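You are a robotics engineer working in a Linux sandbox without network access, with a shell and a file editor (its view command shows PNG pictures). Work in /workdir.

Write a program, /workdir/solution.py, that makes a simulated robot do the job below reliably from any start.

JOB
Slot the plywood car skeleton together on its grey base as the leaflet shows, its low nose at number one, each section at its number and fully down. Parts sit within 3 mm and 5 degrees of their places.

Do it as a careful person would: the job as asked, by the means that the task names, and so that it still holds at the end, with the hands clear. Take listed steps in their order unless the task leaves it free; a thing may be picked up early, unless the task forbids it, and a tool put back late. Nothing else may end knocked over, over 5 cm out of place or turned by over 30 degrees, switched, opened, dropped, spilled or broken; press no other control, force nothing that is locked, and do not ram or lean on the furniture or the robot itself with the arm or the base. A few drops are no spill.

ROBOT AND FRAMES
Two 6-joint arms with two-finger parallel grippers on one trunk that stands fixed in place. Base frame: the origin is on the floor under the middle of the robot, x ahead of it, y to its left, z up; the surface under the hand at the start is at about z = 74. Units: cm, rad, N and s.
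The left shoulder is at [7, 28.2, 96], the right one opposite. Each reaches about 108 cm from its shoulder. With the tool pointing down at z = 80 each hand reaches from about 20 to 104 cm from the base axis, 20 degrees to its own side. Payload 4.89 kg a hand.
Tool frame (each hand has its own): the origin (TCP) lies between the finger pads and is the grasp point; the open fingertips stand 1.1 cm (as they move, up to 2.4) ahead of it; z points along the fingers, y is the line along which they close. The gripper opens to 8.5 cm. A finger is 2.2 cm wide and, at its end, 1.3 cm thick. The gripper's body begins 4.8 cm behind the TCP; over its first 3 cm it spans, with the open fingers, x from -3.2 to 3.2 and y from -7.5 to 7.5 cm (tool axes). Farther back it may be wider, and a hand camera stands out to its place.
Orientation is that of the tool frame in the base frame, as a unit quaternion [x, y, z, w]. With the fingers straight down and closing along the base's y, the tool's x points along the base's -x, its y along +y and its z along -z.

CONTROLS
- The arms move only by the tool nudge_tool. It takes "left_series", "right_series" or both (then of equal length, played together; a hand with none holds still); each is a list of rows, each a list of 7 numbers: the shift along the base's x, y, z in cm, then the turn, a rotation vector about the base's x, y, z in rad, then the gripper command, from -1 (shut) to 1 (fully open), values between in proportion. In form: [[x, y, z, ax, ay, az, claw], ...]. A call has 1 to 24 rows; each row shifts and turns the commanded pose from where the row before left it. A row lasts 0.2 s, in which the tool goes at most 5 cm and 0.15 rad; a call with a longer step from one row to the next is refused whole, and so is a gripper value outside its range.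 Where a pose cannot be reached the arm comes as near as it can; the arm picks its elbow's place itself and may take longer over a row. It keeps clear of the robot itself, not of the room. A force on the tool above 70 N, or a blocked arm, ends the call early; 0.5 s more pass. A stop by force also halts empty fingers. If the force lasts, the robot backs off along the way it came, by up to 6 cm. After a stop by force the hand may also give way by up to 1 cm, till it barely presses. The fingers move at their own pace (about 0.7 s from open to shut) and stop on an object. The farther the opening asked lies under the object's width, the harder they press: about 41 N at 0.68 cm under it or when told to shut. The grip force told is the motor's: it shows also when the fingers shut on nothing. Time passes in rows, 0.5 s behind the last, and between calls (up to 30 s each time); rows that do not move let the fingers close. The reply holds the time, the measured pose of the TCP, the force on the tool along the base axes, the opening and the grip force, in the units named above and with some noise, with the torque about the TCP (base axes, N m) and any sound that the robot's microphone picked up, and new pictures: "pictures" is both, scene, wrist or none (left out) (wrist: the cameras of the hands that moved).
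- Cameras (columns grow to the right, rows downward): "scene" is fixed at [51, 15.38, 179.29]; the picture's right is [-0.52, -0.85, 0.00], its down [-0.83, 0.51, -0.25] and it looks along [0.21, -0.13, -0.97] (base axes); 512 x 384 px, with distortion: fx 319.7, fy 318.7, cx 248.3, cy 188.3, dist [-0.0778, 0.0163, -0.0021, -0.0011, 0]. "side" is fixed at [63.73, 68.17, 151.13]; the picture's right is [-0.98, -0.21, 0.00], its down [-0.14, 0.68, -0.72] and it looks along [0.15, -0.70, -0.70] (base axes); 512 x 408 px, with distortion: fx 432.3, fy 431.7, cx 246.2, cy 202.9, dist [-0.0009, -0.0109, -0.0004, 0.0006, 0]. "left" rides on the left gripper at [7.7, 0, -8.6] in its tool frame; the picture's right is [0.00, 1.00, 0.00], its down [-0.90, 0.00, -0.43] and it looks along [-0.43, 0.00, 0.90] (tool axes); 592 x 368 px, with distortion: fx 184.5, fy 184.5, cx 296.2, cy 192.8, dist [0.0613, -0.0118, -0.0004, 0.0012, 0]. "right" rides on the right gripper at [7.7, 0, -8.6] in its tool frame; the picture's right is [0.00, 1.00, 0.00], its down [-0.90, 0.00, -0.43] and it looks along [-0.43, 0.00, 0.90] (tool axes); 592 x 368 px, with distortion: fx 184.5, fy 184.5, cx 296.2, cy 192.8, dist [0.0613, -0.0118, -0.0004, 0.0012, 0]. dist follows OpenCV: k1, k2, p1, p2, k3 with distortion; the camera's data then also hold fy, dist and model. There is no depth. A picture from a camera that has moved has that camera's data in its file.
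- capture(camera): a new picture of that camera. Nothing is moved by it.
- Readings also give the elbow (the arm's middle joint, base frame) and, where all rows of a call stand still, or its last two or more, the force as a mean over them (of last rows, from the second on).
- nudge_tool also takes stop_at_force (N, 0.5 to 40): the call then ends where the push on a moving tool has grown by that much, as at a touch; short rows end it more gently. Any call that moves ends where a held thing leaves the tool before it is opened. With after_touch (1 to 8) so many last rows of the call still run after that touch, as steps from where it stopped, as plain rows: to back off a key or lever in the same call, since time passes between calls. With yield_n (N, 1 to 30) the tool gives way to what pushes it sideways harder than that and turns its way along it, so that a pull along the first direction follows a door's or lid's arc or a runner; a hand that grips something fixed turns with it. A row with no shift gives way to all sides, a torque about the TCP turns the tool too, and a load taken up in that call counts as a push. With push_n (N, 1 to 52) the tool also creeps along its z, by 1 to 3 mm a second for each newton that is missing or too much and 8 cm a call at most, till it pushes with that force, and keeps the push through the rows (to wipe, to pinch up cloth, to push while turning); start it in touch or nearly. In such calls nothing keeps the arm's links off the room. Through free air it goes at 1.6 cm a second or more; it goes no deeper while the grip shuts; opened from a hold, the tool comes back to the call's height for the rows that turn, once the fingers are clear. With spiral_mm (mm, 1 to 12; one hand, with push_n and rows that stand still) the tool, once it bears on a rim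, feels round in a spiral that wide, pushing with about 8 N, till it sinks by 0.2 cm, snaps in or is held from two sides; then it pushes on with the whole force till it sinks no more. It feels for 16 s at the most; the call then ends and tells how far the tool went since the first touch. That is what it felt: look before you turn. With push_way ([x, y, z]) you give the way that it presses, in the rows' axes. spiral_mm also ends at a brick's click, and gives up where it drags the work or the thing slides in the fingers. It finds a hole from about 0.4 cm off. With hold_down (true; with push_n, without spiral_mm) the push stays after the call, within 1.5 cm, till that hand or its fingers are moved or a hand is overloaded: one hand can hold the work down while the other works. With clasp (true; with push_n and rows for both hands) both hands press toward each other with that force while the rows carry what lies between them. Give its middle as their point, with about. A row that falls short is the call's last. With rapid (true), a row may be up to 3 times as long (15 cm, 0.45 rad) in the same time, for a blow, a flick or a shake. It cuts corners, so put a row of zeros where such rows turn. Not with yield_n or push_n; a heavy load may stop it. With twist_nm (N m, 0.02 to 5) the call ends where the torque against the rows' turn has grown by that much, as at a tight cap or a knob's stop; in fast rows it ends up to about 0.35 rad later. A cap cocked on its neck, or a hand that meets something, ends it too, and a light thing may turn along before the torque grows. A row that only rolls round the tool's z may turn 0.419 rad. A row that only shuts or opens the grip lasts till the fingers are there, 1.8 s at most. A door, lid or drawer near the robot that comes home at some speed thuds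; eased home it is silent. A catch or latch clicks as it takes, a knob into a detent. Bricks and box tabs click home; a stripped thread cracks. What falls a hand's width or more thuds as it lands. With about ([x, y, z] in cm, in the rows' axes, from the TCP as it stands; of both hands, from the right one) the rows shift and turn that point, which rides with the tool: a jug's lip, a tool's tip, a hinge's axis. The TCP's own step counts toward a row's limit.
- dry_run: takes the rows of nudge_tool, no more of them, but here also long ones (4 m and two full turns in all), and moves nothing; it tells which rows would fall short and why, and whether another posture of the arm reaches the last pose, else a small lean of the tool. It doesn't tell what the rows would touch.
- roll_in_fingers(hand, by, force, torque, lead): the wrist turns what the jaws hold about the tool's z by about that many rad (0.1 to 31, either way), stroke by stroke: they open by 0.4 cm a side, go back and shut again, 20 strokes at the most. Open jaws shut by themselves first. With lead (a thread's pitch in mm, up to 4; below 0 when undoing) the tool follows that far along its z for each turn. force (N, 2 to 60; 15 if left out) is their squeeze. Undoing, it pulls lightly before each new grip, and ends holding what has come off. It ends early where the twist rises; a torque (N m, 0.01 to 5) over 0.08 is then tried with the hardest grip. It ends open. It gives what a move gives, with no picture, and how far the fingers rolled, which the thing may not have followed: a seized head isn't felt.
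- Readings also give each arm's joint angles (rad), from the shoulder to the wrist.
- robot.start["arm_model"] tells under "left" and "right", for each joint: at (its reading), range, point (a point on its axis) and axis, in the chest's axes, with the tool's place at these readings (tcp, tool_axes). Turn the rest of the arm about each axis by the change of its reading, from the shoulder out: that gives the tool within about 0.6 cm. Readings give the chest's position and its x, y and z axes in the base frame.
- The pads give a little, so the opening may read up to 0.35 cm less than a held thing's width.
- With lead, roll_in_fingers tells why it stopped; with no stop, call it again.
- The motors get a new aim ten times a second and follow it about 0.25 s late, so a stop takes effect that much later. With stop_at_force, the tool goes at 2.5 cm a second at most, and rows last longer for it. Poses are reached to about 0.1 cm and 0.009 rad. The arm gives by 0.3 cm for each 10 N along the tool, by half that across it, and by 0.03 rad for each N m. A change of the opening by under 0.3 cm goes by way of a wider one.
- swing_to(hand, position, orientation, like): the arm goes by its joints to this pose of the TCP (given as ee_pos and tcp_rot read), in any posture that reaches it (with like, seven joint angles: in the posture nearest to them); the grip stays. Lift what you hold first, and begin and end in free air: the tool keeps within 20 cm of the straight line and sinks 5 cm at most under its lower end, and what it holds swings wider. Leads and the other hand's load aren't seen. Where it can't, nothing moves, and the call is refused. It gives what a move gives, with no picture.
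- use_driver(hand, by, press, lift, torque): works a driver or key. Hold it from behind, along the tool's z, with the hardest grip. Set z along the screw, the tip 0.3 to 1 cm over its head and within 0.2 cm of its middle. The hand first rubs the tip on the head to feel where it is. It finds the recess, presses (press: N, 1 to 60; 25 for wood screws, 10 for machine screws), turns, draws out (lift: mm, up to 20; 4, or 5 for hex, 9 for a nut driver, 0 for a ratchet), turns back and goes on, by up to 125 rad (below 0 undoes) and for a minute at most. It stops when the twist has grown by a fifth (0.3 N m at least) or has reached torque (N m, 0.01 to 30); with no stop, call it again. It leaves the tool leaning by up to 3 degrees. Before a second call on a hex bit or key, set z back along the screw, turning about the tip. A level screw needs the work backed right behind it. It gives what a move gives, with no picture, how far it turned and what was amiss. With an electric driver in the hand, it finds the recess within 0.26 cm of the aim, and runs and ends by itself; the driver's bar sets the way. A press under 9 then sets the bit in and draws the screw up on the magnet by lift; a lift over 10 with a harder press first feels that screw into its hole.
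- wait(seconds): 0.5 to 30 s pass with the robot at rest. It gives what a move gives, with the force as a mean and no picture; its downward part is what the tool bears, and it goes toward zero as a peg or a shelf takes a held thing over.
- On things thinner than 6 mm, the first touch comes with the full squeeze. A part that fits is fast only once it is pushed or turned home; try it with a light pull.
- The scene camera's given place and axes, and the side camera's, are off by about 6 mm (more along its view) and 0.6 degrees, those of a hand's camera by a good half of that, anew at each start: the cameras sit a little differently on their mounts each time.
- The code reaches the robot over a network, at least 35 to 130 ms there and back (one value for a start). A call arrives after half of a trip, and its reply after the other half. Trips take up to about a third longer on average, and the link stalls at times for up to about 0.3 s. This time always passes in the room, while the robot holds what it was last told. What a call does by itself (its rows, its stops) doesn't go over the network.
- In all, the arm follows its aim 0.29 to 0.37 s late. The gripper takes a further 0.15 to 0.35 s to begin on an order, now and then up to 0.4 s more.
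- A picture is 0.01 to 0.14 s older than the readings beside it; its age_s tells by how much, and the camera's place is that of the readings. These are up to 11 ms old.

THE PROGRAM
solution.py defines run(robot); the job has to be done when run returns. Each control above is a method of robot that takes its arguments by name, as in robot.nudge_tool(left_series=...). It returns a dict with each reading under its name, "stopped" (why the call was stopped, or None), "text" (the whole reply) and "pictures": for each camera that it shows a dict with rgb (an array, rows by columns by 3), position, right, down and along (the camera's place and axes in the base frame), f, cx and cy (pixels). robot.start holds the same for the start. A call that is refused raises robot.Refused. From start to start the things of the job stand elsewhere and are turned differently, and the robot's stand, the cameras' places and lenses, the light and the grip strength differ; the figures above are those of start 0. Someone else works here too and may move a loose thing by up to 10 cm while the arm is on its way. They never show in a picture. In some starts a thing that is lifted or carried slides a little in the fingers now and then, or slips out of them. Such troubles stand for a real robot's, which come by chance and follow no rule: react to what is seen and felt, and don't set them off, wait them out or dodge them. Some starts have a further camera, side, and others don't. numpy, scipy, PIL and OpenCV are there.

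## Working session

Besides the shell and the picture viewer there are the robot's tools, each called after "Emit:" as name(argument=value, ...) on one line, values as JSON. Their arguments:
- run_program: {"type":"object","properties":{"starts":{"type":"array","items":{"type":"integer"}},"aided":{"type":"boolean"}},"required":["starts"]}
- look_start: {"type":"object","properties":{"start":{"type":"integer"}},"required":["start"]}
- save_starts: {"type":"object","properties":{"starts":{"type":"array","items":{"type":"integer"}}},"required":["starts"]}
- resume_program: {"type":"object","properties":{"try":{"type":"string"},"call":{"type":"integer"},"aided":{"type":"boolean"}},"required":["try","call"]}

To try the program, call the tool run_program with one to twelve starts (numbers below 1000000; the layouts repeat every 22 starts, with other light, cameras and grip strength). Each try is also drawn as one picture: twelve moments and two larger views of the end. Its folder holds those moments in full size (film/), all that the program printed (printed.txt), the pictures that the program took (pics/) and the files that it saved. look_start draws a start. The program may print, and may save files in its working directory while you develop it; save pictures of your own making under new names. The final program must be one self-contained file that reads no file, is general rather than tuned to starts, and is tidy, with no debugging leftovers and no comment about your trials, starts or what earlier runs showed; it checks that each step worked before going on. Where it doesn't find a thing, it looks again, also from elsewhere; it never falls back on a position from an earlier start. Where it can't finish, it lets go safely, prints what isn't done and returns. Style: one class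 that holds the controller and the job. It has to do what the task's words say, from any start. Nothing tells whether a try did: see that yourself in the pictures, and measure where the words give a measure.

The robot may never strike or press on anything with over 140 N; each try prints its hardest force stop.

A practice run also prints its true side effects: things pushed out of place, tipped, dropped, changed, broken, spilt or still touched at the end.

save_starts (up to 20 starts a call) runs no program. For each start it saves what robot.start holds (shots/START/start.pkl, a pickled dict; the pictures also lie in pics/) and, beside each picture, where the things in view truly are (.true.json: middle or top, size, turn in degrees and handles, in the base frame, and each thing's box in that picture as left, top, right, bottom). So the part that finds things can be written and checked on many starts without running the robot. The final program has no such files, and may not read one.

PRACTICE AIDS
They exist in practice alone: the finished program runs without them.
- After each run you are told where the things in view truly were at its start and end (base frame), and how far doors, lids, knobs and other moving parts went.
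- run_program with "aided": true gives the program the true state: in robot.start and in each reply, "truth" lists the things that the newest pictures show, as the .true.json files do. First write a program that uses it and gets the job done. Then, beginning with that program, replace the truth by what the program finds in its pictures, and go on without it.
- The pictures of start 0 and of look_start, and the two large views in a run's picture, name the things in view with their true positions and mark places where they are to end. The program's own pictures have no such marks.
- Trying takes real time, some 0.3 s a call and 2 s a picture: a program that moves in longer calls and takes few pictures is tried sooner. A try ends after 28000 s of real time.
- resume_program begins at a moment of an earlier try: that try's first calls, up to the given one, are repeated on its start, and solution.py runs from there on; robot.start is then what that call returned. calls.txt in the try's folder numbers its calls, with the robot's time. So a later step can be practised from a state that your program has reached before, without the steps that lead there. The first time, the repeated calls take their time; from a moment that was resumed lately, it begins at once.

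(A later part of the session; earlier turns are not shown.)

Emit:
run_program(starts=[11,12,7])

```text
start 11: the program ran to its end; ended at 7770 s after 3636 calls; force stops 0; side effects: none; picture: runs/016_start11/film.png
truly, at the start (base frame, cm): wooden wheel disc middle [94.1, -33.6, 77.5], turned 3.0 degrees; wooden wheel disc middle [66.7, -31.0, 77.5], turned 12.0 degrees; wooden wheel disc middle [79.2, -35.5, 77.5], turned -109.0 degrees; wooden wheel disc middle [96.1, -17.7, 77.5], turned 76.0 degrees; plywood side profile middle [87.1, -9.5, 80.7], turned -90.0 degrees; plywood side profile middle [92.6, -9.5, 80.7], turned -90.0 degrees; plywood section middle [69.7, 19.5, 77.6], turned -90.0 degrees; plywood section middle [79.1, 19.5, 78.1], turned -90.0 degrees; plywood section middle [93.2, 19.5, 79.4], turned -90.0 degrees; plywood section middle [83.8, 19.5, 80.1], turned -90.0 degrees; plywood section middle [88.5, 19.5, 79.9], turned -90.0 degrees; plywood section middle [74.4, 19.5, 79.5], turned -90.0 degrees; plywood section middle [65.0, 19.5, 78.7], turned -90.0 degrees; grey skeleton base middle [72.0, -9.5, 76.7], turned -90.0 degrees; skeleton project board middle [79.1, -6.0, 75.7], turned -90.0 degrees
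truly, at the end (base frame, cm): wooden wheel disc middle [67.0, 1.1, 78.7], turned -90.0 degrees; wooden wheel disc middle [79.8, 1.3, 78.7], turned 90.0 degrees; wooden wheel disc middle [79.0, -20.5, 78.8], turned -71.0 degrees; wooden wheel disc middle [99.5, -18.0, 74.7], turned 85.0 degrees; plywood side profile middle [76.3, -9.3, 81.9], turned -90.0 degrees; plywood side profile middle [70.4, -9.3, 81.9], turned -90.0 degrees; plywood section middle [73.3, 3.4, 80.0], turned -180.0 degrees; plywood section middle [73.3, -0.9, 80.5], turned -180.0 degrees; plywood section middle [73.3, -5.1, 81.9], turned -180.0 degrees; plywood section middle [73.4, -9.2, 82.5], turned -180.0 degrees; plywood section middle [73.4, -13.4, 82.4], turned -180.0 degrees; plywood section middle [73.4, -17.7, 82.0], turned -179.0 degrees; plywood section middle [65.3, 19.4, 78.7], turned -90.0 degrees
Not done: the far front wheel is not in place; no wheel was found within reach.
Not done: the far rear wheel is not in place; no wheel was found within reach.
Not done: the near front wheel is not in place; the fingers met something on their way down.
Not done: the near rear wheel is not in place; stopped in row 6 (right hand): the arm was blocked (forearm on something outside); the commanded pose is now the measured one.
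Not done: section 2 is not in place; an earlier step failed.
Not done: section 7 is not in place; it did not go down.
calls | 3636 | time | 7769.4 | place_wheel ('the fingers met something on their way down') | place_wheel ('the fingers met something on their way down') | place_wheel ('stopped in row 6 (right hand): the arm was blocked (forearm on somethin | place_wheel ('stopped in row 6 (right hand): the arm was blocked (forearm on somethin | place_wheel ('the fingers met something on their way down') | place_wheel ('no wheel was found within reach') | place_wheel ('it met something on its way down') | place_wheel ('it met something on its way down') | place_wheel ('it met something on its way down') | place_wheel ('it met something on its way down')

start 12: the program ran to its end; ended at 4428 s after 2031 calls; force stops 0; side effects: none; picture: runs/016_start12/film.png
truly, at the start (base frame, cm): wooden wheel disc middle [92.3, -35.6, 76.7], turned 1.0 degrees; wooden wheel disc middle [82.3, -14.8, 77.5], turned 103.0 degrees; wooden wheel disc middle [93.9, -29.1, 77.5], turned 46.0 degrees; wooden wheel disc middle [71.1, -35.3, 76.7], turned 49.0 degrees; plywood side profile middle [87.1, 0.5, 80.7], turned -90.0 degrees; plywood side profile middle [92.6, 0.5, 80.7], turned -90.0 degrees; plywood section middle [69.7, 29.5, 77.6], turned -90.0 degrees; plywood section middle [79.1, 29.5, 78.1], turned -90.0 degrees; plywood section middle [93.2, 29.5, 79.4], turned -90.0 degrees; plywood section middle [83.8, 29.5, 80.1], turned -90.0 degrees; plywood section middle [88.5, 29.5, 79.9], turned -90.0 degrees; plywood section middle [74.4, 29.5, 79.5], turned -90.0 degrees; plywood section middle [65.0, 29.5, 78.7], turned -90.0 degrees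; grey skeleton base middle [72.0, 0.5, 76.7], turned -90.0 degrees; skeleton project board middle [79.1, 4.0, 75.7], turned -90.0 degrees
truly, at the end (base frame, cm): wooden wheel disc middle [66.6, -10.0, 78.7], turned -90.0 degrees; wooden wheel disc middle [79.4, -9.9, 78.7], turned 90.0 degrees; wooden wheel disc middle [79.4, 11.0, 78.7], turned 90.0 degrees; wooden wheel disc middle [66.7, 11.0, 78.7], turned -90.0 degrees; plywood side profile middle [76.0, 0.6, 81.9], turned -90.0 degrees; plywood side profile middle [70.0, 0.5, 81.9], turned -90.0 degrees; plywood section middle [73.0, 13.1, 80.0], turned -180.0 degrees; plywood section middle [73.0, 8.9, 80.5], turned -180.0 degrees; plywood section middle [73.0, 4.8, 81.8], turned -180.0 degrees; plywood section middle [73.0, 0.6, 82.5], turned -180.0 degrees; plywood section middle [73.0, -3.6, 82.3], turned 180.0 degrees; plywood section middle [73.0, -7.8, 81.9], turned -180.0 degrees; plywood section middle [73.0, -12.1, 81.1], turned -180.0 degrees
Not done: the far front wheel is not in place; no wheel was found within reach.
Not done: the far rear wheel is not in place; no wheel was found within reach.
Not done: the near front wheel is not in place; no wheel was found within reach.
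Not done: section 1 is not in place; an earlier step failed.
calls | 2031 | time | 4428.4 | place_wheel ('no wheel was found within reach') | place_wheel ('no wheel was found within reach') | place_wheel ('no wheel was found within reach') | place_wheel ('no wheel was found within reach') | place_wheel ('no wheel was found within reach') | place_wheel ('no wheel was found within reach') | place_wheel ('no wheel was found within reach') | place_wheel ('no wheel was found within reach') | place_wheel ('no wheel was found within reach') | place_wheel ('no wheel was found within reach')

start 7: the program ran to its end; ended at 4775 s after 2170 calls; force stops 0; side effects: none; picture: runs/016_start7/film.png
truly, at the start (base frame, cm): wooden wheel disc middle [79.1, -40.3, 76.7], turned -60.0 degrees; wooden wheel disc middle [102.2, -29.4, 76.7], turned 91.0 degrees; wooden wheel disc middle [67.9, -39.3, 76.7], turned -118.0 degrees; wooden wheel disc middle [70.4, -30.7, 77.5], turned 149.0 degrees; plywood side profile middle [87.1, -4.5, 80.7], turned -90.0 degrees; plywood side profile middle [92.6, -4.5, 80.7], turned -90.0 degrees; plywood section middle [69.7, 24.5, 77.6], turned -90.0 degrees; plywood section middle [79.1, 24.5, 78.1], turned -90.0 degrees; plywood section middle [93.2, 24.5, 79.4], turned -90.0 degrees; plywood section middle [83.8, 24.5, 80.1], turned -90.0 degrees; plywood section middle [88.5, 24.5, 79.9], turned -90.0 degrees; plywood section middle [74.4, 24.5, 79.5], turned -90.0 degrees; plywood section middle [65.0, 24.5, 78.7], turned -90.0 degrees; grey skeleton base middle [72.0, -4.5, 76.7], turned -90.0 degrees; skeleton project board middle [79.1, -1.0, 75.7], turned -90.0 degrees
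truly, at the end (base frame, cm): wooden wheel disc middle [79.4, 6.0, 78.7], turned -90.0 degrees; wooden wheel disc middle [66.6, -15.1, 78.7], turned 90.0 degrees; wooden wheel disc middle [79.4, -15.1, 78.7], turned -90.0 degrees; wooden wheel disc middle [66.6, 5.9, 78.7], turned 90.0 degrees; plywood side profile middle [76.0, -4.5, 81.9], turned -90.0 degrees; plywood side profile middle [70.0, -4.6, 81.9], turned -90.0 degrees; plywood section middle [72.9, 8.0, 80.0], turned -180.0 degrees; plywood section middle [72.9, 3.9, 80.5], turned -179.0 degrees; plywood section middle [73.0, -0.3, 81.8], turned -180.0 degrees; plywood section middle [73.0, -4.6, 82.5], turned -180.0 degrees; plywood section middle [73.0, -8.8, 82.3], turned -180.0 degrees; plywood section middle [73.0, -13.0, 81.9], turned -180.0 degrees; plywood section middle [73.0, -17.2, 81.1], turned -180.0 degrees
Not done: the far front wheel is not in place; no wheel was found within reach.
Not done: the far rear wheel is not in place; no wheel was found within reach.
Not done: the near front wheel is not in place; no wheel was found within reach.
Not done: section 2 is not in place; an earlier step failed.
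calls | 2170 | time | 4775.4 | place_wheel ('no wheel was found within reach') | place_wheel ('no wheel was found within reach') | place_wheel ('no wheel was found within reach') | place_wheel ('no wheel was found within reach') | place_wheel ('no wheel was found within reach') | place_wheel ('no wheel was found within reach') | place_wheel ('no wheel was found within reach') | place_wheel ('no wheel was found within reach') | place_wheel ('no wheel was found within reach') | place_wheel ('no wheel was found within reach')
```

```bash
cd /workdir; ls; wc -l src/*; ls runs | tail -20
```

```text
__pycache__
mk.sh
pics
runs
shots
solution.py
src
start0
w
  139 src/a_geo.py
  222 src/b_see.py
   82 src/c_kit.py
   51 src/collect.py
  107 src/d_wheel.py
  192 src/e_plate.py
  115 src/f_lost.py
  211 src/g_plan.py
  535 src/h_job.py
   97 src/z_dev.py
   43 src/zz_drops.txt
 1794 total
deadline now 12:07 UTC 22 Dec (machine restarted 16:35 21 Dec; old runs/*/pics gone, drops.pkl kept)
013_start9
014_start15
014_start16
014_start17
014_start18
014_start19
014_start22
014_start23
014_start24
014_start25
014_start26
014_start27
014_start28
015_start0
015_start11
015_start12
015_start7
016_start11
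016_start12
016_start7
```

```bash
cd /workdir; cat src/h_job.py
```

```text
# ------------------------------------------------------------------- the job

SAFE_LEVEL = 13.8
ATTEMPTS, ROUNDS = 5, 3
STILL = np.zeros(6)

# A lookout is the place of a hand's camera in the kit frame, with the tool's yaw and pitch.
BASE_LOOKOUTS = {hand: [((-2, 26 * side, 22), -90 * side, 40), ((-3, 11 * side, 24), -90 * side, 0), ((-8, 6 * side, 22), 0, 0),
                        ((-4, -5 * side, 23), 90 * side, 0), ((-22, 0, 18), 0, 40)] for hand, side in SIDE.items()}
CAR_LOOKOUTS = [lookout for side in (1, -1) for lookout in (
    ((-20, 9 * side, 20), 0, 35), ((6, 10 * side, 27), 0, 0), ((9, 26 * side, 22), -100 * side, 35))]
RACK_LOOKOUTS = [((7, 42, 22), -90, 15), ((-6, 29, 26), 0, 10)]
WHEEL_LOOKOUTS = [((-4, 0, 23), 0, 40), ((-8, -28, 30), 0, 5), ((6, -26, 28), 0, 20), ((8, -48, 28), 90, 20)]
SPARE_LOOKOUTS = RACK_LOOKOUTS + [((18, 22, 28), 0, 10), ((18, -8, 28), 0, 10)]
# The yaw, elevation and pitch from which a lost plate is looked for, at first and after that.
BEARINGS = ([(-105, 55, 30), (-55, 50, 35), (0, 85, 0), (0, 48, 37), (55, 50, 35), (105, 55, 30)],
            [(-150, 68, 0), (-80, 38, 45), (80, 38, 45), (150, 68, 0)])


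class SkeletonBuilder:
    """Drives both arms and builds the car. A step that goes wrong raises RuntimeError and is tried anew."""

    def __init__(self, robot):
        self.robot, self.readings = robot, robot.start
        chest = np.array(robot.start["chest position"])
        self.arms = {hand: arm_geometry(robot.start["arm_model"][hand], chest) for hand in HANDS}
        self.gapes, self.loads = dict.fromkeys(HANDS, FULL_OPENING), dict.fromkeys(HANDS)
        self.kit, self.mounts = shift(75, 0, BASE_TOP), {}
        self.profiles = [make_profile("the far side profile", 1), make_profile("the near side profile", -1)]
        self.sections = [make_section(number) for number in range(1, len(SECTIONS) + 1)]
        self.pockets = [SimpleNamespace(name=f"the {'far' if x > CAR_X else 'near'} {'front' if y > 0 else 'rear'} wheel",
                                        seat=shift(x, y, RADIUS) @ LENGTHWISE, placed=False) for x, y in POCKETS]
        self.loose_wheels, self.failed_grips, self.troubles = [], [], {}

    # moving

    def pose(self, hand):
        pose = shift(*self.readings[hand + "_ee_pos"])
        pose[:3, :3] = Rotation.from_quat(self.readings[hand + "_tcp_rot"]).as_matrix()
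        return pose

    def opening(self, hand):
        return self.readings[hand + "_opening"]

    def holder(self):
        """The hand that holds something, if any."""
        return next((hand for hand in HANDS if self.loads[hand]), None)

    def check_loads(self):
        for hand, load in self.loads.items():
            if load and self.opening(hand) < 0.15:
                load.pose, self.loads[hand] = self.pose(hand) @ load.held, None
                raise RuntimeError("it slipped out of the fingers")

    def play(self, hand, steps, **guard):
        """Runs steps (a shift and a turn each) and tells whether they ended at a touch."""
        claw = 2 * self.gapes[hand] / FULL_OPENING - 1
        rows = [np.append(np.round(step, 4), claw).tolist() for step in steps]
        for start in range(0, len(rows), 24):
            self.readings = self.robot.nudge_tool(**{hand + "_series": rows[start:start + 24]}, **guard)
            stopped = self.readings["stopped"]
            if stopped and "as much as was asked" not in stopped:
                self.readings = self.robot.wait(seconds=1.5)
                self.check_loads()
                raise RuntimeError(stopped)
            self.check_loads()
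            if stopped:
                return True
        return False

    def follow(self, hand, poses):
        poses = [self.pose(hand)] + poses
        steps = [np.append(end[:3, 3] - start[:3, 3], rotvec(end @ inv(start))) for start, end in zip(poses, poses[1:])]
        rows = [step / count for step in steps
                for count in [int(max(norm(step[:3]) / 4.95, norm(step[3:]) / 0.148)) + 1] for _ in range(count)]
        self.play(hand, rows + [STILL])

    def slide(self, hand, way, pace=1.0, **guard):
        """Shifts a hand without turning it, and tells whether that ended at a touch."""
        count = int(norm(way) / pace) + 1
        return self.play(hand, [np.append(np.divide(way, count), np.zeros(3))] * count, **guard)

    def set_fingers(self, hand, gape):
        if gape != self.gapes[hand]:
            self.gapes[hand] = gape
            self.play(hand, [STILL])

    def raised(self, hand, pose):
        """The pose lifted until the arm and its load clear everything on the table."""
        cloud = arm_cloud(self.arms[hand], pose, self.gapes[hand])
        lowest = np.min(cloud[:, 2] - cloud[:, 3])
        if load := self.loads[hand]:
            lowest = min(lowest, carry(pose @ load.held, load.points)[:, 2].min())
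        return within_reach(self.arms[hand], shift(z=max(self.kit[2, 3] + SAFE_LEVEL - lowest, 0.0)) @ pose)

    def travel(self, hand, target, gape=None):
        """Goes up, and over everything on the table to a pose at or above the target."""
        arm, start = self.arms[hand], self.pose(hand)
        step = 3.0 if self.loads[hand] else 4.5
        top = self.raised(hand, start)
        way = [within_reach(arm, pose) for pose in between(arm, start, shift(z=top[2, 3] - start[2, 3]) @ start, step)]
        if gape not in (None, self.gapes[hand]):
            if top[2, 3] > start[2, 3] + 0.5:
                self.follow(hand, way)
            way, self.gapes[hand] = [], gape
        way += [self.raised(hand, pose) for pose in between(arm, top, self.raised(hand, target), step, 0.14)]
        self.follow(hand, way)

    def park(self, hand):
        if norm(self.pose(hand) - parked(hand)) > 1.0:
            self.travel(hand, parked(hand), None if self.loads[hand] else FULL_OPENING)

    def make_room(self, hand, poses):
        """Parks the other hand unless it is well clear of the poses on its own side."""
        ends = (0, 0, 0), (0, 0, -24)
        idle = np.max(SIDE[hand] * carry(self.pose(OTHER[hand]), ends)[:, 1])
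        if min(np.min(SIDE[hand] * carry(pose, ends)[:, 1]) for pose in poses) < idle + 13:
            self.park(OTHER[hand])

    def settle(self, hand, target, point, tolerance=0.07):
        """Brings the hand to a pose nearby, minding most where a point of the tool frame ends."""
        for _ in range(3):
            if norm(rotvec(target @ inv(self.pose(hand)))) < 0.011:
                break
            self.follow(hand, between(self.arms[hand], self.pose(hand), target, 1.0, 0.05))
        for _ in range(4):
            miss = carry(target, point) - carry(self.pose(hand), point)
            if norm(miss[:2]) < tolerance and abs(miss[2]) < 0.2 + tolerance:
                break
            self.slide(hand, miss)

    def lower(self, hand, target, point, stride=8.0, pace=0.5, way=UP):
        """Goes down to a pose in stages, the last against a way, until it is there or touches; returns the height left."""
        height = carry(self.pose(hand), point)[2] - carry(target, point)[2]
        for left in [*np.arange(STANDOFF, height - 0.8, stride)[::-1], 0.0]:
            stage = within_reach(self.arms[hand], shift(*left * UP + min(left, STANDOFF) * (way - UP)) @ target)
            if self.slide(hand, carry(stage, point) - carry(self.pose(hand), point), pace, stop_at_force=5):
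                break
        return carry(self.pose(hand), point)[2] - carry(target, point)[2]

    def feel_down(self, hand, goal, height):
        """Eases a load down to a height over its goal, giving way to what it meets; returns the height left."""
        point, way = self.loads[hand].held[:3, 3], np.zeros(3)
        for _ in range(12):
            left = carry(self.pose(hand), point)[2] - goal[2, 3] - height
            if left < 0.06:
                break
            way[2] = -min(0.3, left)
            self.play(hand, [np.append(way, np.zeros(3)), STILL, STILL])
            force = np.array(self.readings[hand + "_mean force"])
            torque = 100 * np.array(self.readings[hand + "_ft_torque"]) - np.cross(self.pose(hand)[:3, :3] @ point, force)
            tipping = torque @ goal[:3, 1]
            way = np.clip(0.04 * np.sign(force) * np.maximum(np.abs(force) - 0.4, 0), -0.12, 0.12)
            way += 0.1 * np.sign(tipping) * (abs(tipping) > 25) * goal[:3, 0]
            if force[2] > 10:
                break
            if abs(tipping) > 45:
                self.slide(hand, way * (1, 1, 0) + 0.3 * UP)
                way = np.zeros(3)
        return carry(self.pose(hand), point)[2] - goal[2, 3] - height

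    def shut_on(self, hand, thing, target, grip, width):
        """Shuts the fingers at a target; if they close on a thing of that width, it becomes the hand's load."""
        self.set_fingers(hand, 0.0)
        if 0.9 * width - 0.2 < self.opening(hand) < width + 0.3:
            thing.held = shift(*(inv(self.pose(hand)) @ target)[:3, 3] * (1, 0, 1)) @ inv(grip)
            self.loads[hand] = thing
        return self.loads[hand] is thing

    def grasp(self, hand, thing, target, grip, width, way=UP):
        """Lowers the open fingers over a thing, shuts them on it and lifts it a little."""
        gape, thing.origin = self.gapes[hand], thing.pose
        if self.lower(hand, target, (0, 0, fingertips(width)), way=way) > 0.4:
            trouble = "the fingers met something on their way down"
        elif not self.shut_on(hand, thing, target, grip, width):
            trouble = "the fingers did not close on it"
        elif self.slide(hand, STANDOFF * UP, 0.5, stop_at_force=15):
            trouble = "it is caught on something"
        else:
            return
        self.failed_grips.append(target)
        self.release(hand, gape, STANDOFF * way)
        raise RuntimeError(trouble)

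    def release(self, hand, gape, way):
        self.loads[hand] = None
        self.set_fingers(hand, gape)
        self.slide(hand, way, 1.5)

    def put_back(self):
        """Sets what a hand still holds down where it came from."""
        if hand := self.holder():
            load = self.loads[hand]
            target, point = load.origin @ inv(load.held), load.held[:3, 3]
            self.park(OTHER[hand])
            self.travel(hand, target)
            self.settle(hand, self.raised(hand, target), point)
            self.lower(hand, target, point)
            self.release(hand, min(self.opening(hand) + 1.0, FULL_OPENING), STANDOFF * way_out(target))

    # looking

    def look(self, camera):
        picture = self.robot.capture(camera=camera)["pictures"][camera]
        view = make_view(camera, picture, self.opening(camera) if camera in HANDS else None)
        view.pose = view.pose @ self.mounts.get(camera, np.eye(4))
        return view

    def look_from(self, hand, lookouts):
        views = []
        for lookout in lookouts:
            self.park(OTHER[hand])
            self.travel(hand, self.kit @ tool_pose(*lookout), FULL_OPENING)
            views.append(self.look(hand))
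        return views

    def look_around(self, lookouts):
        """Views from the lookouts, each taken by the hand that reaches it best."""
        def viewer(lookout):
            return max(HANDS, key=lambda hand: posture(self.arms[hand], self.kit @ tool_pose(*lookout))[0])

        hands = sorted(HANDS, key=lambda hand: -norm(self.pose(hand) - parked(hand)))
        return [view for hand in hands for view in self.look_from(hand, [each for each in lookouts if viewer(each) == hand])]

    def resting(self, without=None):
        return [plate for plate in self.profiles + self.sections if plate.resting and plate is not without]

    def screened(self, views, without=None):
        """The views, knowing what the plates at rest cover in them."""
        return [veiled(view, self.resting(without)) for view in views]

    def solids(self, without=None):
        seated = [self.kit @ pocket.seat for pocket in self.pockets if pocket.placed]
        return fixtures(self.kit) + self.resting(without) + [wheel_solid(wheel) for wheel in seated]

    def surroundings(self, without=None):
        return self.solids(without) + [wheel_solid(wheel) for wheel in self.loose_wheels]

    def find_base(self):
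        """Finds the base, and with its help how each camera truly sits; returns the views taken."""
        def overviews():
            yield self.look("scene")
            for each in HANDS:
                yield from self.look_from(each, [((-15, 10 * SIDE[each], 45), 0, 0)])

        for hand in HANDS:
            self.park(hand)
        for overview in overviews():
            score, kit = match_base(overview, self.kit, 45, range(0, 360, 5), 0.6)
            if score > 0.6:
                break
        else:
            raise RuntimeError("the base was not found")
        self.kit = kit
        left = self.look_from("left", BASE_LOOKOUTS["left"][::-1] + RACK_LOOKOUTS)
        right = self.look_from("right", BASE_LOOKOUTS["right"] + WHEEL_LOOKOUTS)
        rough = match_base(left[2], self.kit, 4, range(-4, 5), 0.2)[1]
        kit, mounts, shares = calibrate([overview] + left[:5] + right[:5], rough)
        if np.median(shares) < 0.6:
            raise RuntimeError("the base could not be measured")
        self.kit, self.mounts = kit, mounts
        return [altered(view, pose=view.pose @ mounts[view.camera]) for view in left + right + [overview]]

    def follow_base(self, views):
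        """Measures the base anew, since its board slides on the table when it is pushed."""
        views = self.screened(views)
        kit, sure = fit_base(views, self.kit)
        if not sure:
            matches = [match_base(view, self.kit, 12, range(-30, 31, 3), 0.3) for view in views]
            kit, sure = fit_base(views, max(matches, key=first)[1])
        if sure:
            for plate in self.resting():
                plate.pose = kit @ inv(self.kit) @ plate.pose
            self.kit = kit

    def find_wheels(self, views):
        """Finds the wheels, and tells the seated from the loose ones; returns how many there are."""
        views, wheels = self.screened(views), []
        seats = [self.kit @ pocket.seat for pocket in self.pockets]
        guesses = [seat for seat, pocket in zip(seats, self.pockets) if pocket.placed]
        fits = [fit_wheel(views, guess, 1.0, 0.5, 0.08) for guess in guesses + self.loose_wheels + spot_wheels(views, self.kit)]
        for pose, share in sorted(fits, key=lambda fit: -fit[1]):
            if share > 0.75 and len(wheels) < len(seats) and all(norm((pose - other)[:3, 3]) > 2.0 for other in wheels):
                wheels.append(pose)
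        self.loose_wheels = [wheel for wheel in wheels if not any(is_seated(wheel, seat) for seat in seats)]
        for seat, pocket in zip(seats, self.pockets):
            pocket.placed = any(is_seated(wheel, seat) for wheel in wheels)
        return len(wheels)

    def find_plate(self, plate):
        """Looks from all round for a plate that is not where it was thought to be."""
        spot = np.clip(carry(inv(self.kit), plate.pose[:3, 3]), (-5, -25, 0), (24, 33, 0))
        views = []
        for bearings, enough in zip(BEARINGS, (0.72, 0.62)):
            views += self.look_around([(carry(turn("z", yaw) @ turn("y", rise), (-31, 0, 0)) + spot, yaw, pitch)
                                       for yaw, rise, pitch in bearings])
            self.follow_base(views)
            if self.check_plate(plate, views):
                return
            score, pose = locate_plate(self.screened(views), self.kit, plate, self.resting())
            if score > enough:
                plate.pose, plate.resting = pose, True
                return
        raise RuntimeError("it was not found")

    def check_plate(self, plate, views):
        """Tells whether a plate shows at its place in the car, fully down."""
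        goal = self.kit @ plate.seats[0]
        plate.placed = plate.resting = sits_at(self.screened(views, plate), plate, goal)
        plate.pose = goal if plate.placed else plate.pose
        return plate.placed

    def survey(self):
        views = self.find_base()
        holders = [[shift(x, 0, BOARD) @ turn("z", yaw) for yaw in (90, -90)] for x in PROFILE_HOLDERS]
        holders += [[shift(x, y, BOARD) @ LENGTHWISE for x, y in SECTION_HOLDERS]] * len(self.sections)
        matches = [(*match_crest(views[:-1] if plate.colour is None else views[5:7], plate, self.kit @ places), plate)
                   for plate, places in zip(self.profiles + self.sections, holders)]
        for score, pose, plate in sorted(matches, key=first, reverse=True):
            plate.pose, plate.home = pose, inv(self.kit) @ pose
            plate.resting = score > 0.18 and all(norm((pose - other.pose)[:3, 3]) > 2.0 for other in self.resting(plate))
        self.find_wheels(views)

    def inspect(self):
        """Checks what has been built so far, and finds the wheels that are still loose."""
        wheels_in = all(pocket.placed for pocket in self.pockets)
        views = self.look_around(CAR_LOOKOUTS + ([] if wheels_in else WHEEL_LOOKOUTS[1:]))
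        self.follow_base(views)
        for plate in [section for section in self.sections if section.placed] or self.profiles:
            if plate.placed:
                self.check_plate(plate, views)
        if self.find_wheels(views) < len(self.pockets):
            self.find_wheels(views + self.look_around(SPARE_LOOKOUTS + (WHEEL_LOOKOUTS[1:] if wheels_in else [])))

    # plates

    def take_plate(self, plate, goals):
        """Grips a plate and lifts it; returns the goal that suits the grip, or None."""
        plan = plan_plate(self.arms, self.surroundings(plate), plate, goals, self.failed_grips)
        plate.resting = False
        if plan is None:
            raise RuntimeError("the fingers cannot get at it")
        hand, pick = plan.hand, plate.pose @ plan.pick
        standoff = shift(*STANDOFF * way_out(pick))
        self.make_room(hand, [pick, parked(OTHER[hand]) if plan.goal is None else plan.goal @ plan.grip])
        self.travel(hand, standoff @ pick, plan.gape)
        if plate.pose[2, 2] > 0.99:
            pose, shares = fit_standing([self.look(hand)], plate, plate.pose)
            if shares[0] < 0.5:
                raise RuntimeError("it was not where it had been")
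            plate.pose, pick = pose, pose @ plan.pick
        self.settle(hand, self.raised(hand, standoff @ pick), (0, 0, fingertips(plan.width)), 0.4)
        self.grasp(hand, plate, pick, plan.grip, plan.width, way_out(pick))
        return plan.goal

    def hand_over(self, plate, goals):
        """Passes a plate to the other hand, which takes it so that it can be set in; returns the goal for that."""
        giver = self.holder()
        taker, tips = OTHER[giver], (0, 0, fingertips(2 * HALF_PLY))
        plan = plan_handover(self.arms, self.surroundings(), plate, goals, giver, self.opening(giver))
        if plan is None:
            raise RuntimeError("it cannot be set in as it is held")
        self.park(taker)
        self.travel(giver, plan.pose @ inv(plate.held))
        self.travel(taker, plan.pose @ plan.grip @ shift(z=-PASSING_STANDOFF), PASSING_GAPE)
        pose = self.pose(giver) @ plate.held
        for back, slack in ((4.0, 1.5), (0.0, 0.6)):
            pose, shares = fit_plate([self.look(camera) for camera in (*HANDS, "scene")], plate, pose, slack)
            target = pose @ plan.grip
            self.settle(taker, target @ shift(z=-4.0), tips, 0.2)
            if shares.max() < 0.45 or self.slide(taker, (4.0 - back) * target[:3, 2], 0.5, stop_at_force=5):
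                break
        else:
            if self.shut_on(taker, plate, target, plan.grip, 2 * HALF_PLY):
                plate.origin = self.kit @ plate.home
                self.release(giver, min(self.opening(giver) + 2.0, FULL_OPENING), -PASSING_STANDOFF * self.pose(giver)[:3, 2])
                self.park(giver)
                return plan.goal
        self.release(taker, PASSING_GAPE, -PASSING_STANDOFF * self.pose(taker)[:3, 2])
        raise RuntimeError("the other hand could not take it")

    def watch_plate(self, hand, plate, searches):
        """Measures with the other hand's camera how a plate sits in a hand."""
        view = self.look(OTHER[hand])
        for search in searches:
            pose, shares = fit_facing(view, plate, self.pose(hand) @ plate.held, search)
            if shares[0] > 0.45:
                plate.held = inv(self.pose(hand)) @ pose
                return
        raise RuntimeError("it could not be seen in the hand")

    def insert(self, plate, goal):
        """Carries a plate over its goal, eases it down into its forks or slots and lets go of it."""
        hand = self.holder()
        x, y, z = carry(inv(self.kit), goal[:3, 3])
        if plate.colour is None:
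            lookout, mouth = ((x - 27, 0, 20), 0, 50), FORK_HEIGHT
        else:
            lookout = (x, y - 28 * SIDE[hand], 20), 90 * SIDE[hand], 50
            mouth = np.interp(y - 0.55 * np.sign(y + 1), self.profiles[0].xs, self.profiles[0].tops) - z
        entry = shift(z=mouth + 0.5) @ goal
        self.travel(hand, goal @ inv(plate.held))
        self.travel(OTHER[hand], self.kit @ tool_pose(*lookout), FULL_OPENING)
        self.watch_plate(hand, plate, (2.0, 4.0))
        self.settle(hand, self.raised(hand, goal @ inv(plate.held)), plate.held[:3, 3], 0.4)
        if self.lower(hand, entry @ inv(plate.held), plate.held[:3, 3]) > 0.4:
            raise RuntimeError("it met something on its way down")
        self.watch_plate(hand, plate, (0.8,))
        self.settle(hand, entry @ inv(plate.held), plate.held[:3, 3])
        if plate.colour is None and self.feel_down(hand, goal, 1.6) > 0.2:
            raise RuntimeError("it did not pass the stops")
        for _ in range(3):
            left = self.lower(hand, goal @ inv(plate.held), plate.held[:3, 3], 3.0, 0.4)
            if left < 0.2 or plate.colour is None or self.feel_down(hand, goal, max(left - 1.0, 0.0)) > 0.3:
                break
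        if left > 1.8:
            raise RuntimeError("it did not go down")
        plate.pose = goal
        self.release(hand, PLY_GAPE, 3.0 * UP)

    def place_plate(self, plate):
        if not (self.holder() or plate.resting):
            self.find_plate(plate)
        if plate.placed:
            return
        hand, goals = self.holder(), list(self.kit @ plate.seats)
        if hand:
            goal = plan_insertion(self.arms[hand], self.surroundings(), plate, goals, inv(plate.held))[1]
        else:
            goal = self.take_plate(plate, goals)
        self.insert(plate, self.hand_over(plate, goals) if goal is None else goal)
        if not self.check_plate(plate, [self.look(hand) for hand in HANDS]):
            raise RuntimeError("it does not sit in its place")

    # wheels

    def sight_wheel(self, hand, wheel, slack):
        pose, share = fit_wheel(self.screened([self.look(hand)]), wheel, slack, 0.03, 0.01)
        if share < 0.5:
            raise RuntimeError("it was not where it had been")
        return pose

    def take_wheel(self, seat):
        plan = plan_wheel(self.arms, self.solids(), self.loose_wheels, seat, self.failed_grips)
        if plan is None:
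            raise RuntimeError("no wheel was found within reach")
        hand, grip, hub = plan.hand, plan.grip, inv(plan.grip)[:3, 3]
        self.make_room(hand, [plan.frame @ grip, seat @ grip])
        self.travel(hand, plan.frame @ grip, WHEEL_GAPE)
        wheel = self.sight_wheel(hand, plan.frame, 1.0)
        self.settle(hand, self.raised(hand, wheel @ grip), hub, 0.6)
        if self.slide(hand, carry(shift(z=5) @ wheel @ grip, hub) - carry(self.pose(hand), hub), 0.5, stop_at_force=5):
            self.failed_grips.append(wheel @ grip)
            raise RuntimeError("the fingers met something on their way down")
        wheel = self.sight_wheel(hand, wheel, 0.6)
        self.settle(hand, shift(z=5) @ wheel @ grip, hub, 0.25)
        self.grasp(hand, SimpleNamespace(pose=wheel, points=RADIUS * circle(12)[:, [0, 2, 1]]), wheel @ grip, grip, 2 * RADIUS)
        self.loose_wheels = [other for other in self.loose_wheels if other is not plan.wheel]

    def watch_wheel(self, hand):
        """Measures with its own camera how a wheel sits in a hand."""
        wheel, share = fit_wheel(self.screened([self.look(hand)]), self.pose(hand) @ self.loads[hand].held, 0.8, 0.5, 0.15)
        if share > 0.7:
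            self.loads[hand].held = inv(self.pose(hand)) @ wheel

    def place_wheel(self, pocket):
        if not self.holder() and pocket.name in self.troubles:
            self.inspect()
        if pocket.placed:
            return
        seat = self.kit @ pocket.seat
        if not self.holder():
            self.take_wheel(seat)
        hand = self.holder()
        wheel = self.loads[hand]
        goal = plan_seating(self.arms[hand], self.surroundings(), seat, inv(wheel.held))[1]
        if goal is None:
            raise RuntimeError("it cannot be seated as it is held")
        self.travel(hand, goal @ inv(wheel.held))
        self.watch_wheel(hand)
        self.settle(hand, self.raised(hand, goal @ inv(wheel.held)), wheel.held[:3, 3], 0.3)
        if self.lower(hand, shift(z=1.2) @ goal @ inv(wheel.held), wheel.held[:3, 3], 12.0) > 0.4:
            raise RuntimeError("it met something on its way down")
        self.watch_wheel(hand)
        self.settle(hand, shift(z=1.2) @ goal @ inv(wheel.held), wheel.held[:3, 3], 0.1)
        if self.feel_down(hand, goal, 0.0) > 0.25:
            raise RuntimeError("it did not go down")
        self.release(hand, WHEEL_RELEASE, 4.0 * UP)
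        pocket.placed = True
        if not is_seated(self.sight_wheel(hand, goal, 0.6), seat):
            raise RuntimeError("it does not sit in its pocket")

    # the whole

    def attempt(self, name, step, *arguments):
        """Runs a step until it works, and tells whether it did."""
        for _ in range(ATTEMPTS):
            try:
                step(*arguments)
                return True
            except (RuntimeError, self.robot.Refused) as setback:
                self.troubles[name] = str(setback)
        return False

    def complete(self, tasks):
        """Places the parts that are not in place and looks the car over, until all of them are."""
        for _ in range(ROUNDS):
            if all(part.placed for _, part in tasks):
                break
            for step, part in tasks:
                if not part.placed and not self.attempt(part.name, step, part):
                    if not self.attempt("letting go", self.put_back):
                        return
            self.attempt("the inspection", self.inspect)

    def build(self):
        profiles = [(self.place_plate, profile) for profile in self.profiles]
        wheels = [(self.place_wheel, pocket) for pocket in self.pockets]
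        sections = [(self.place_plate, section) for section in self.sections]
        if self.attempt("the survey", self.survey):
            for tasks in (profiles, profiles + wheels, wheels + sections):
                self.complete(tasks)
                if self.holder() or not all(profile.placed for profile in self.profiles):
                    break
        for hand in HANDS:
            self.attempt("clearing the hands", self.park, hand)
        for _, part in profiles + wheels + sections:
            if not part.placed:
                print(f"Not done: {part.name} is not in place; {self.troubles.get(part.name, 'an earlier step failed')}.")


def run(robot):
    SkeletonBuilder(robot).build()
```

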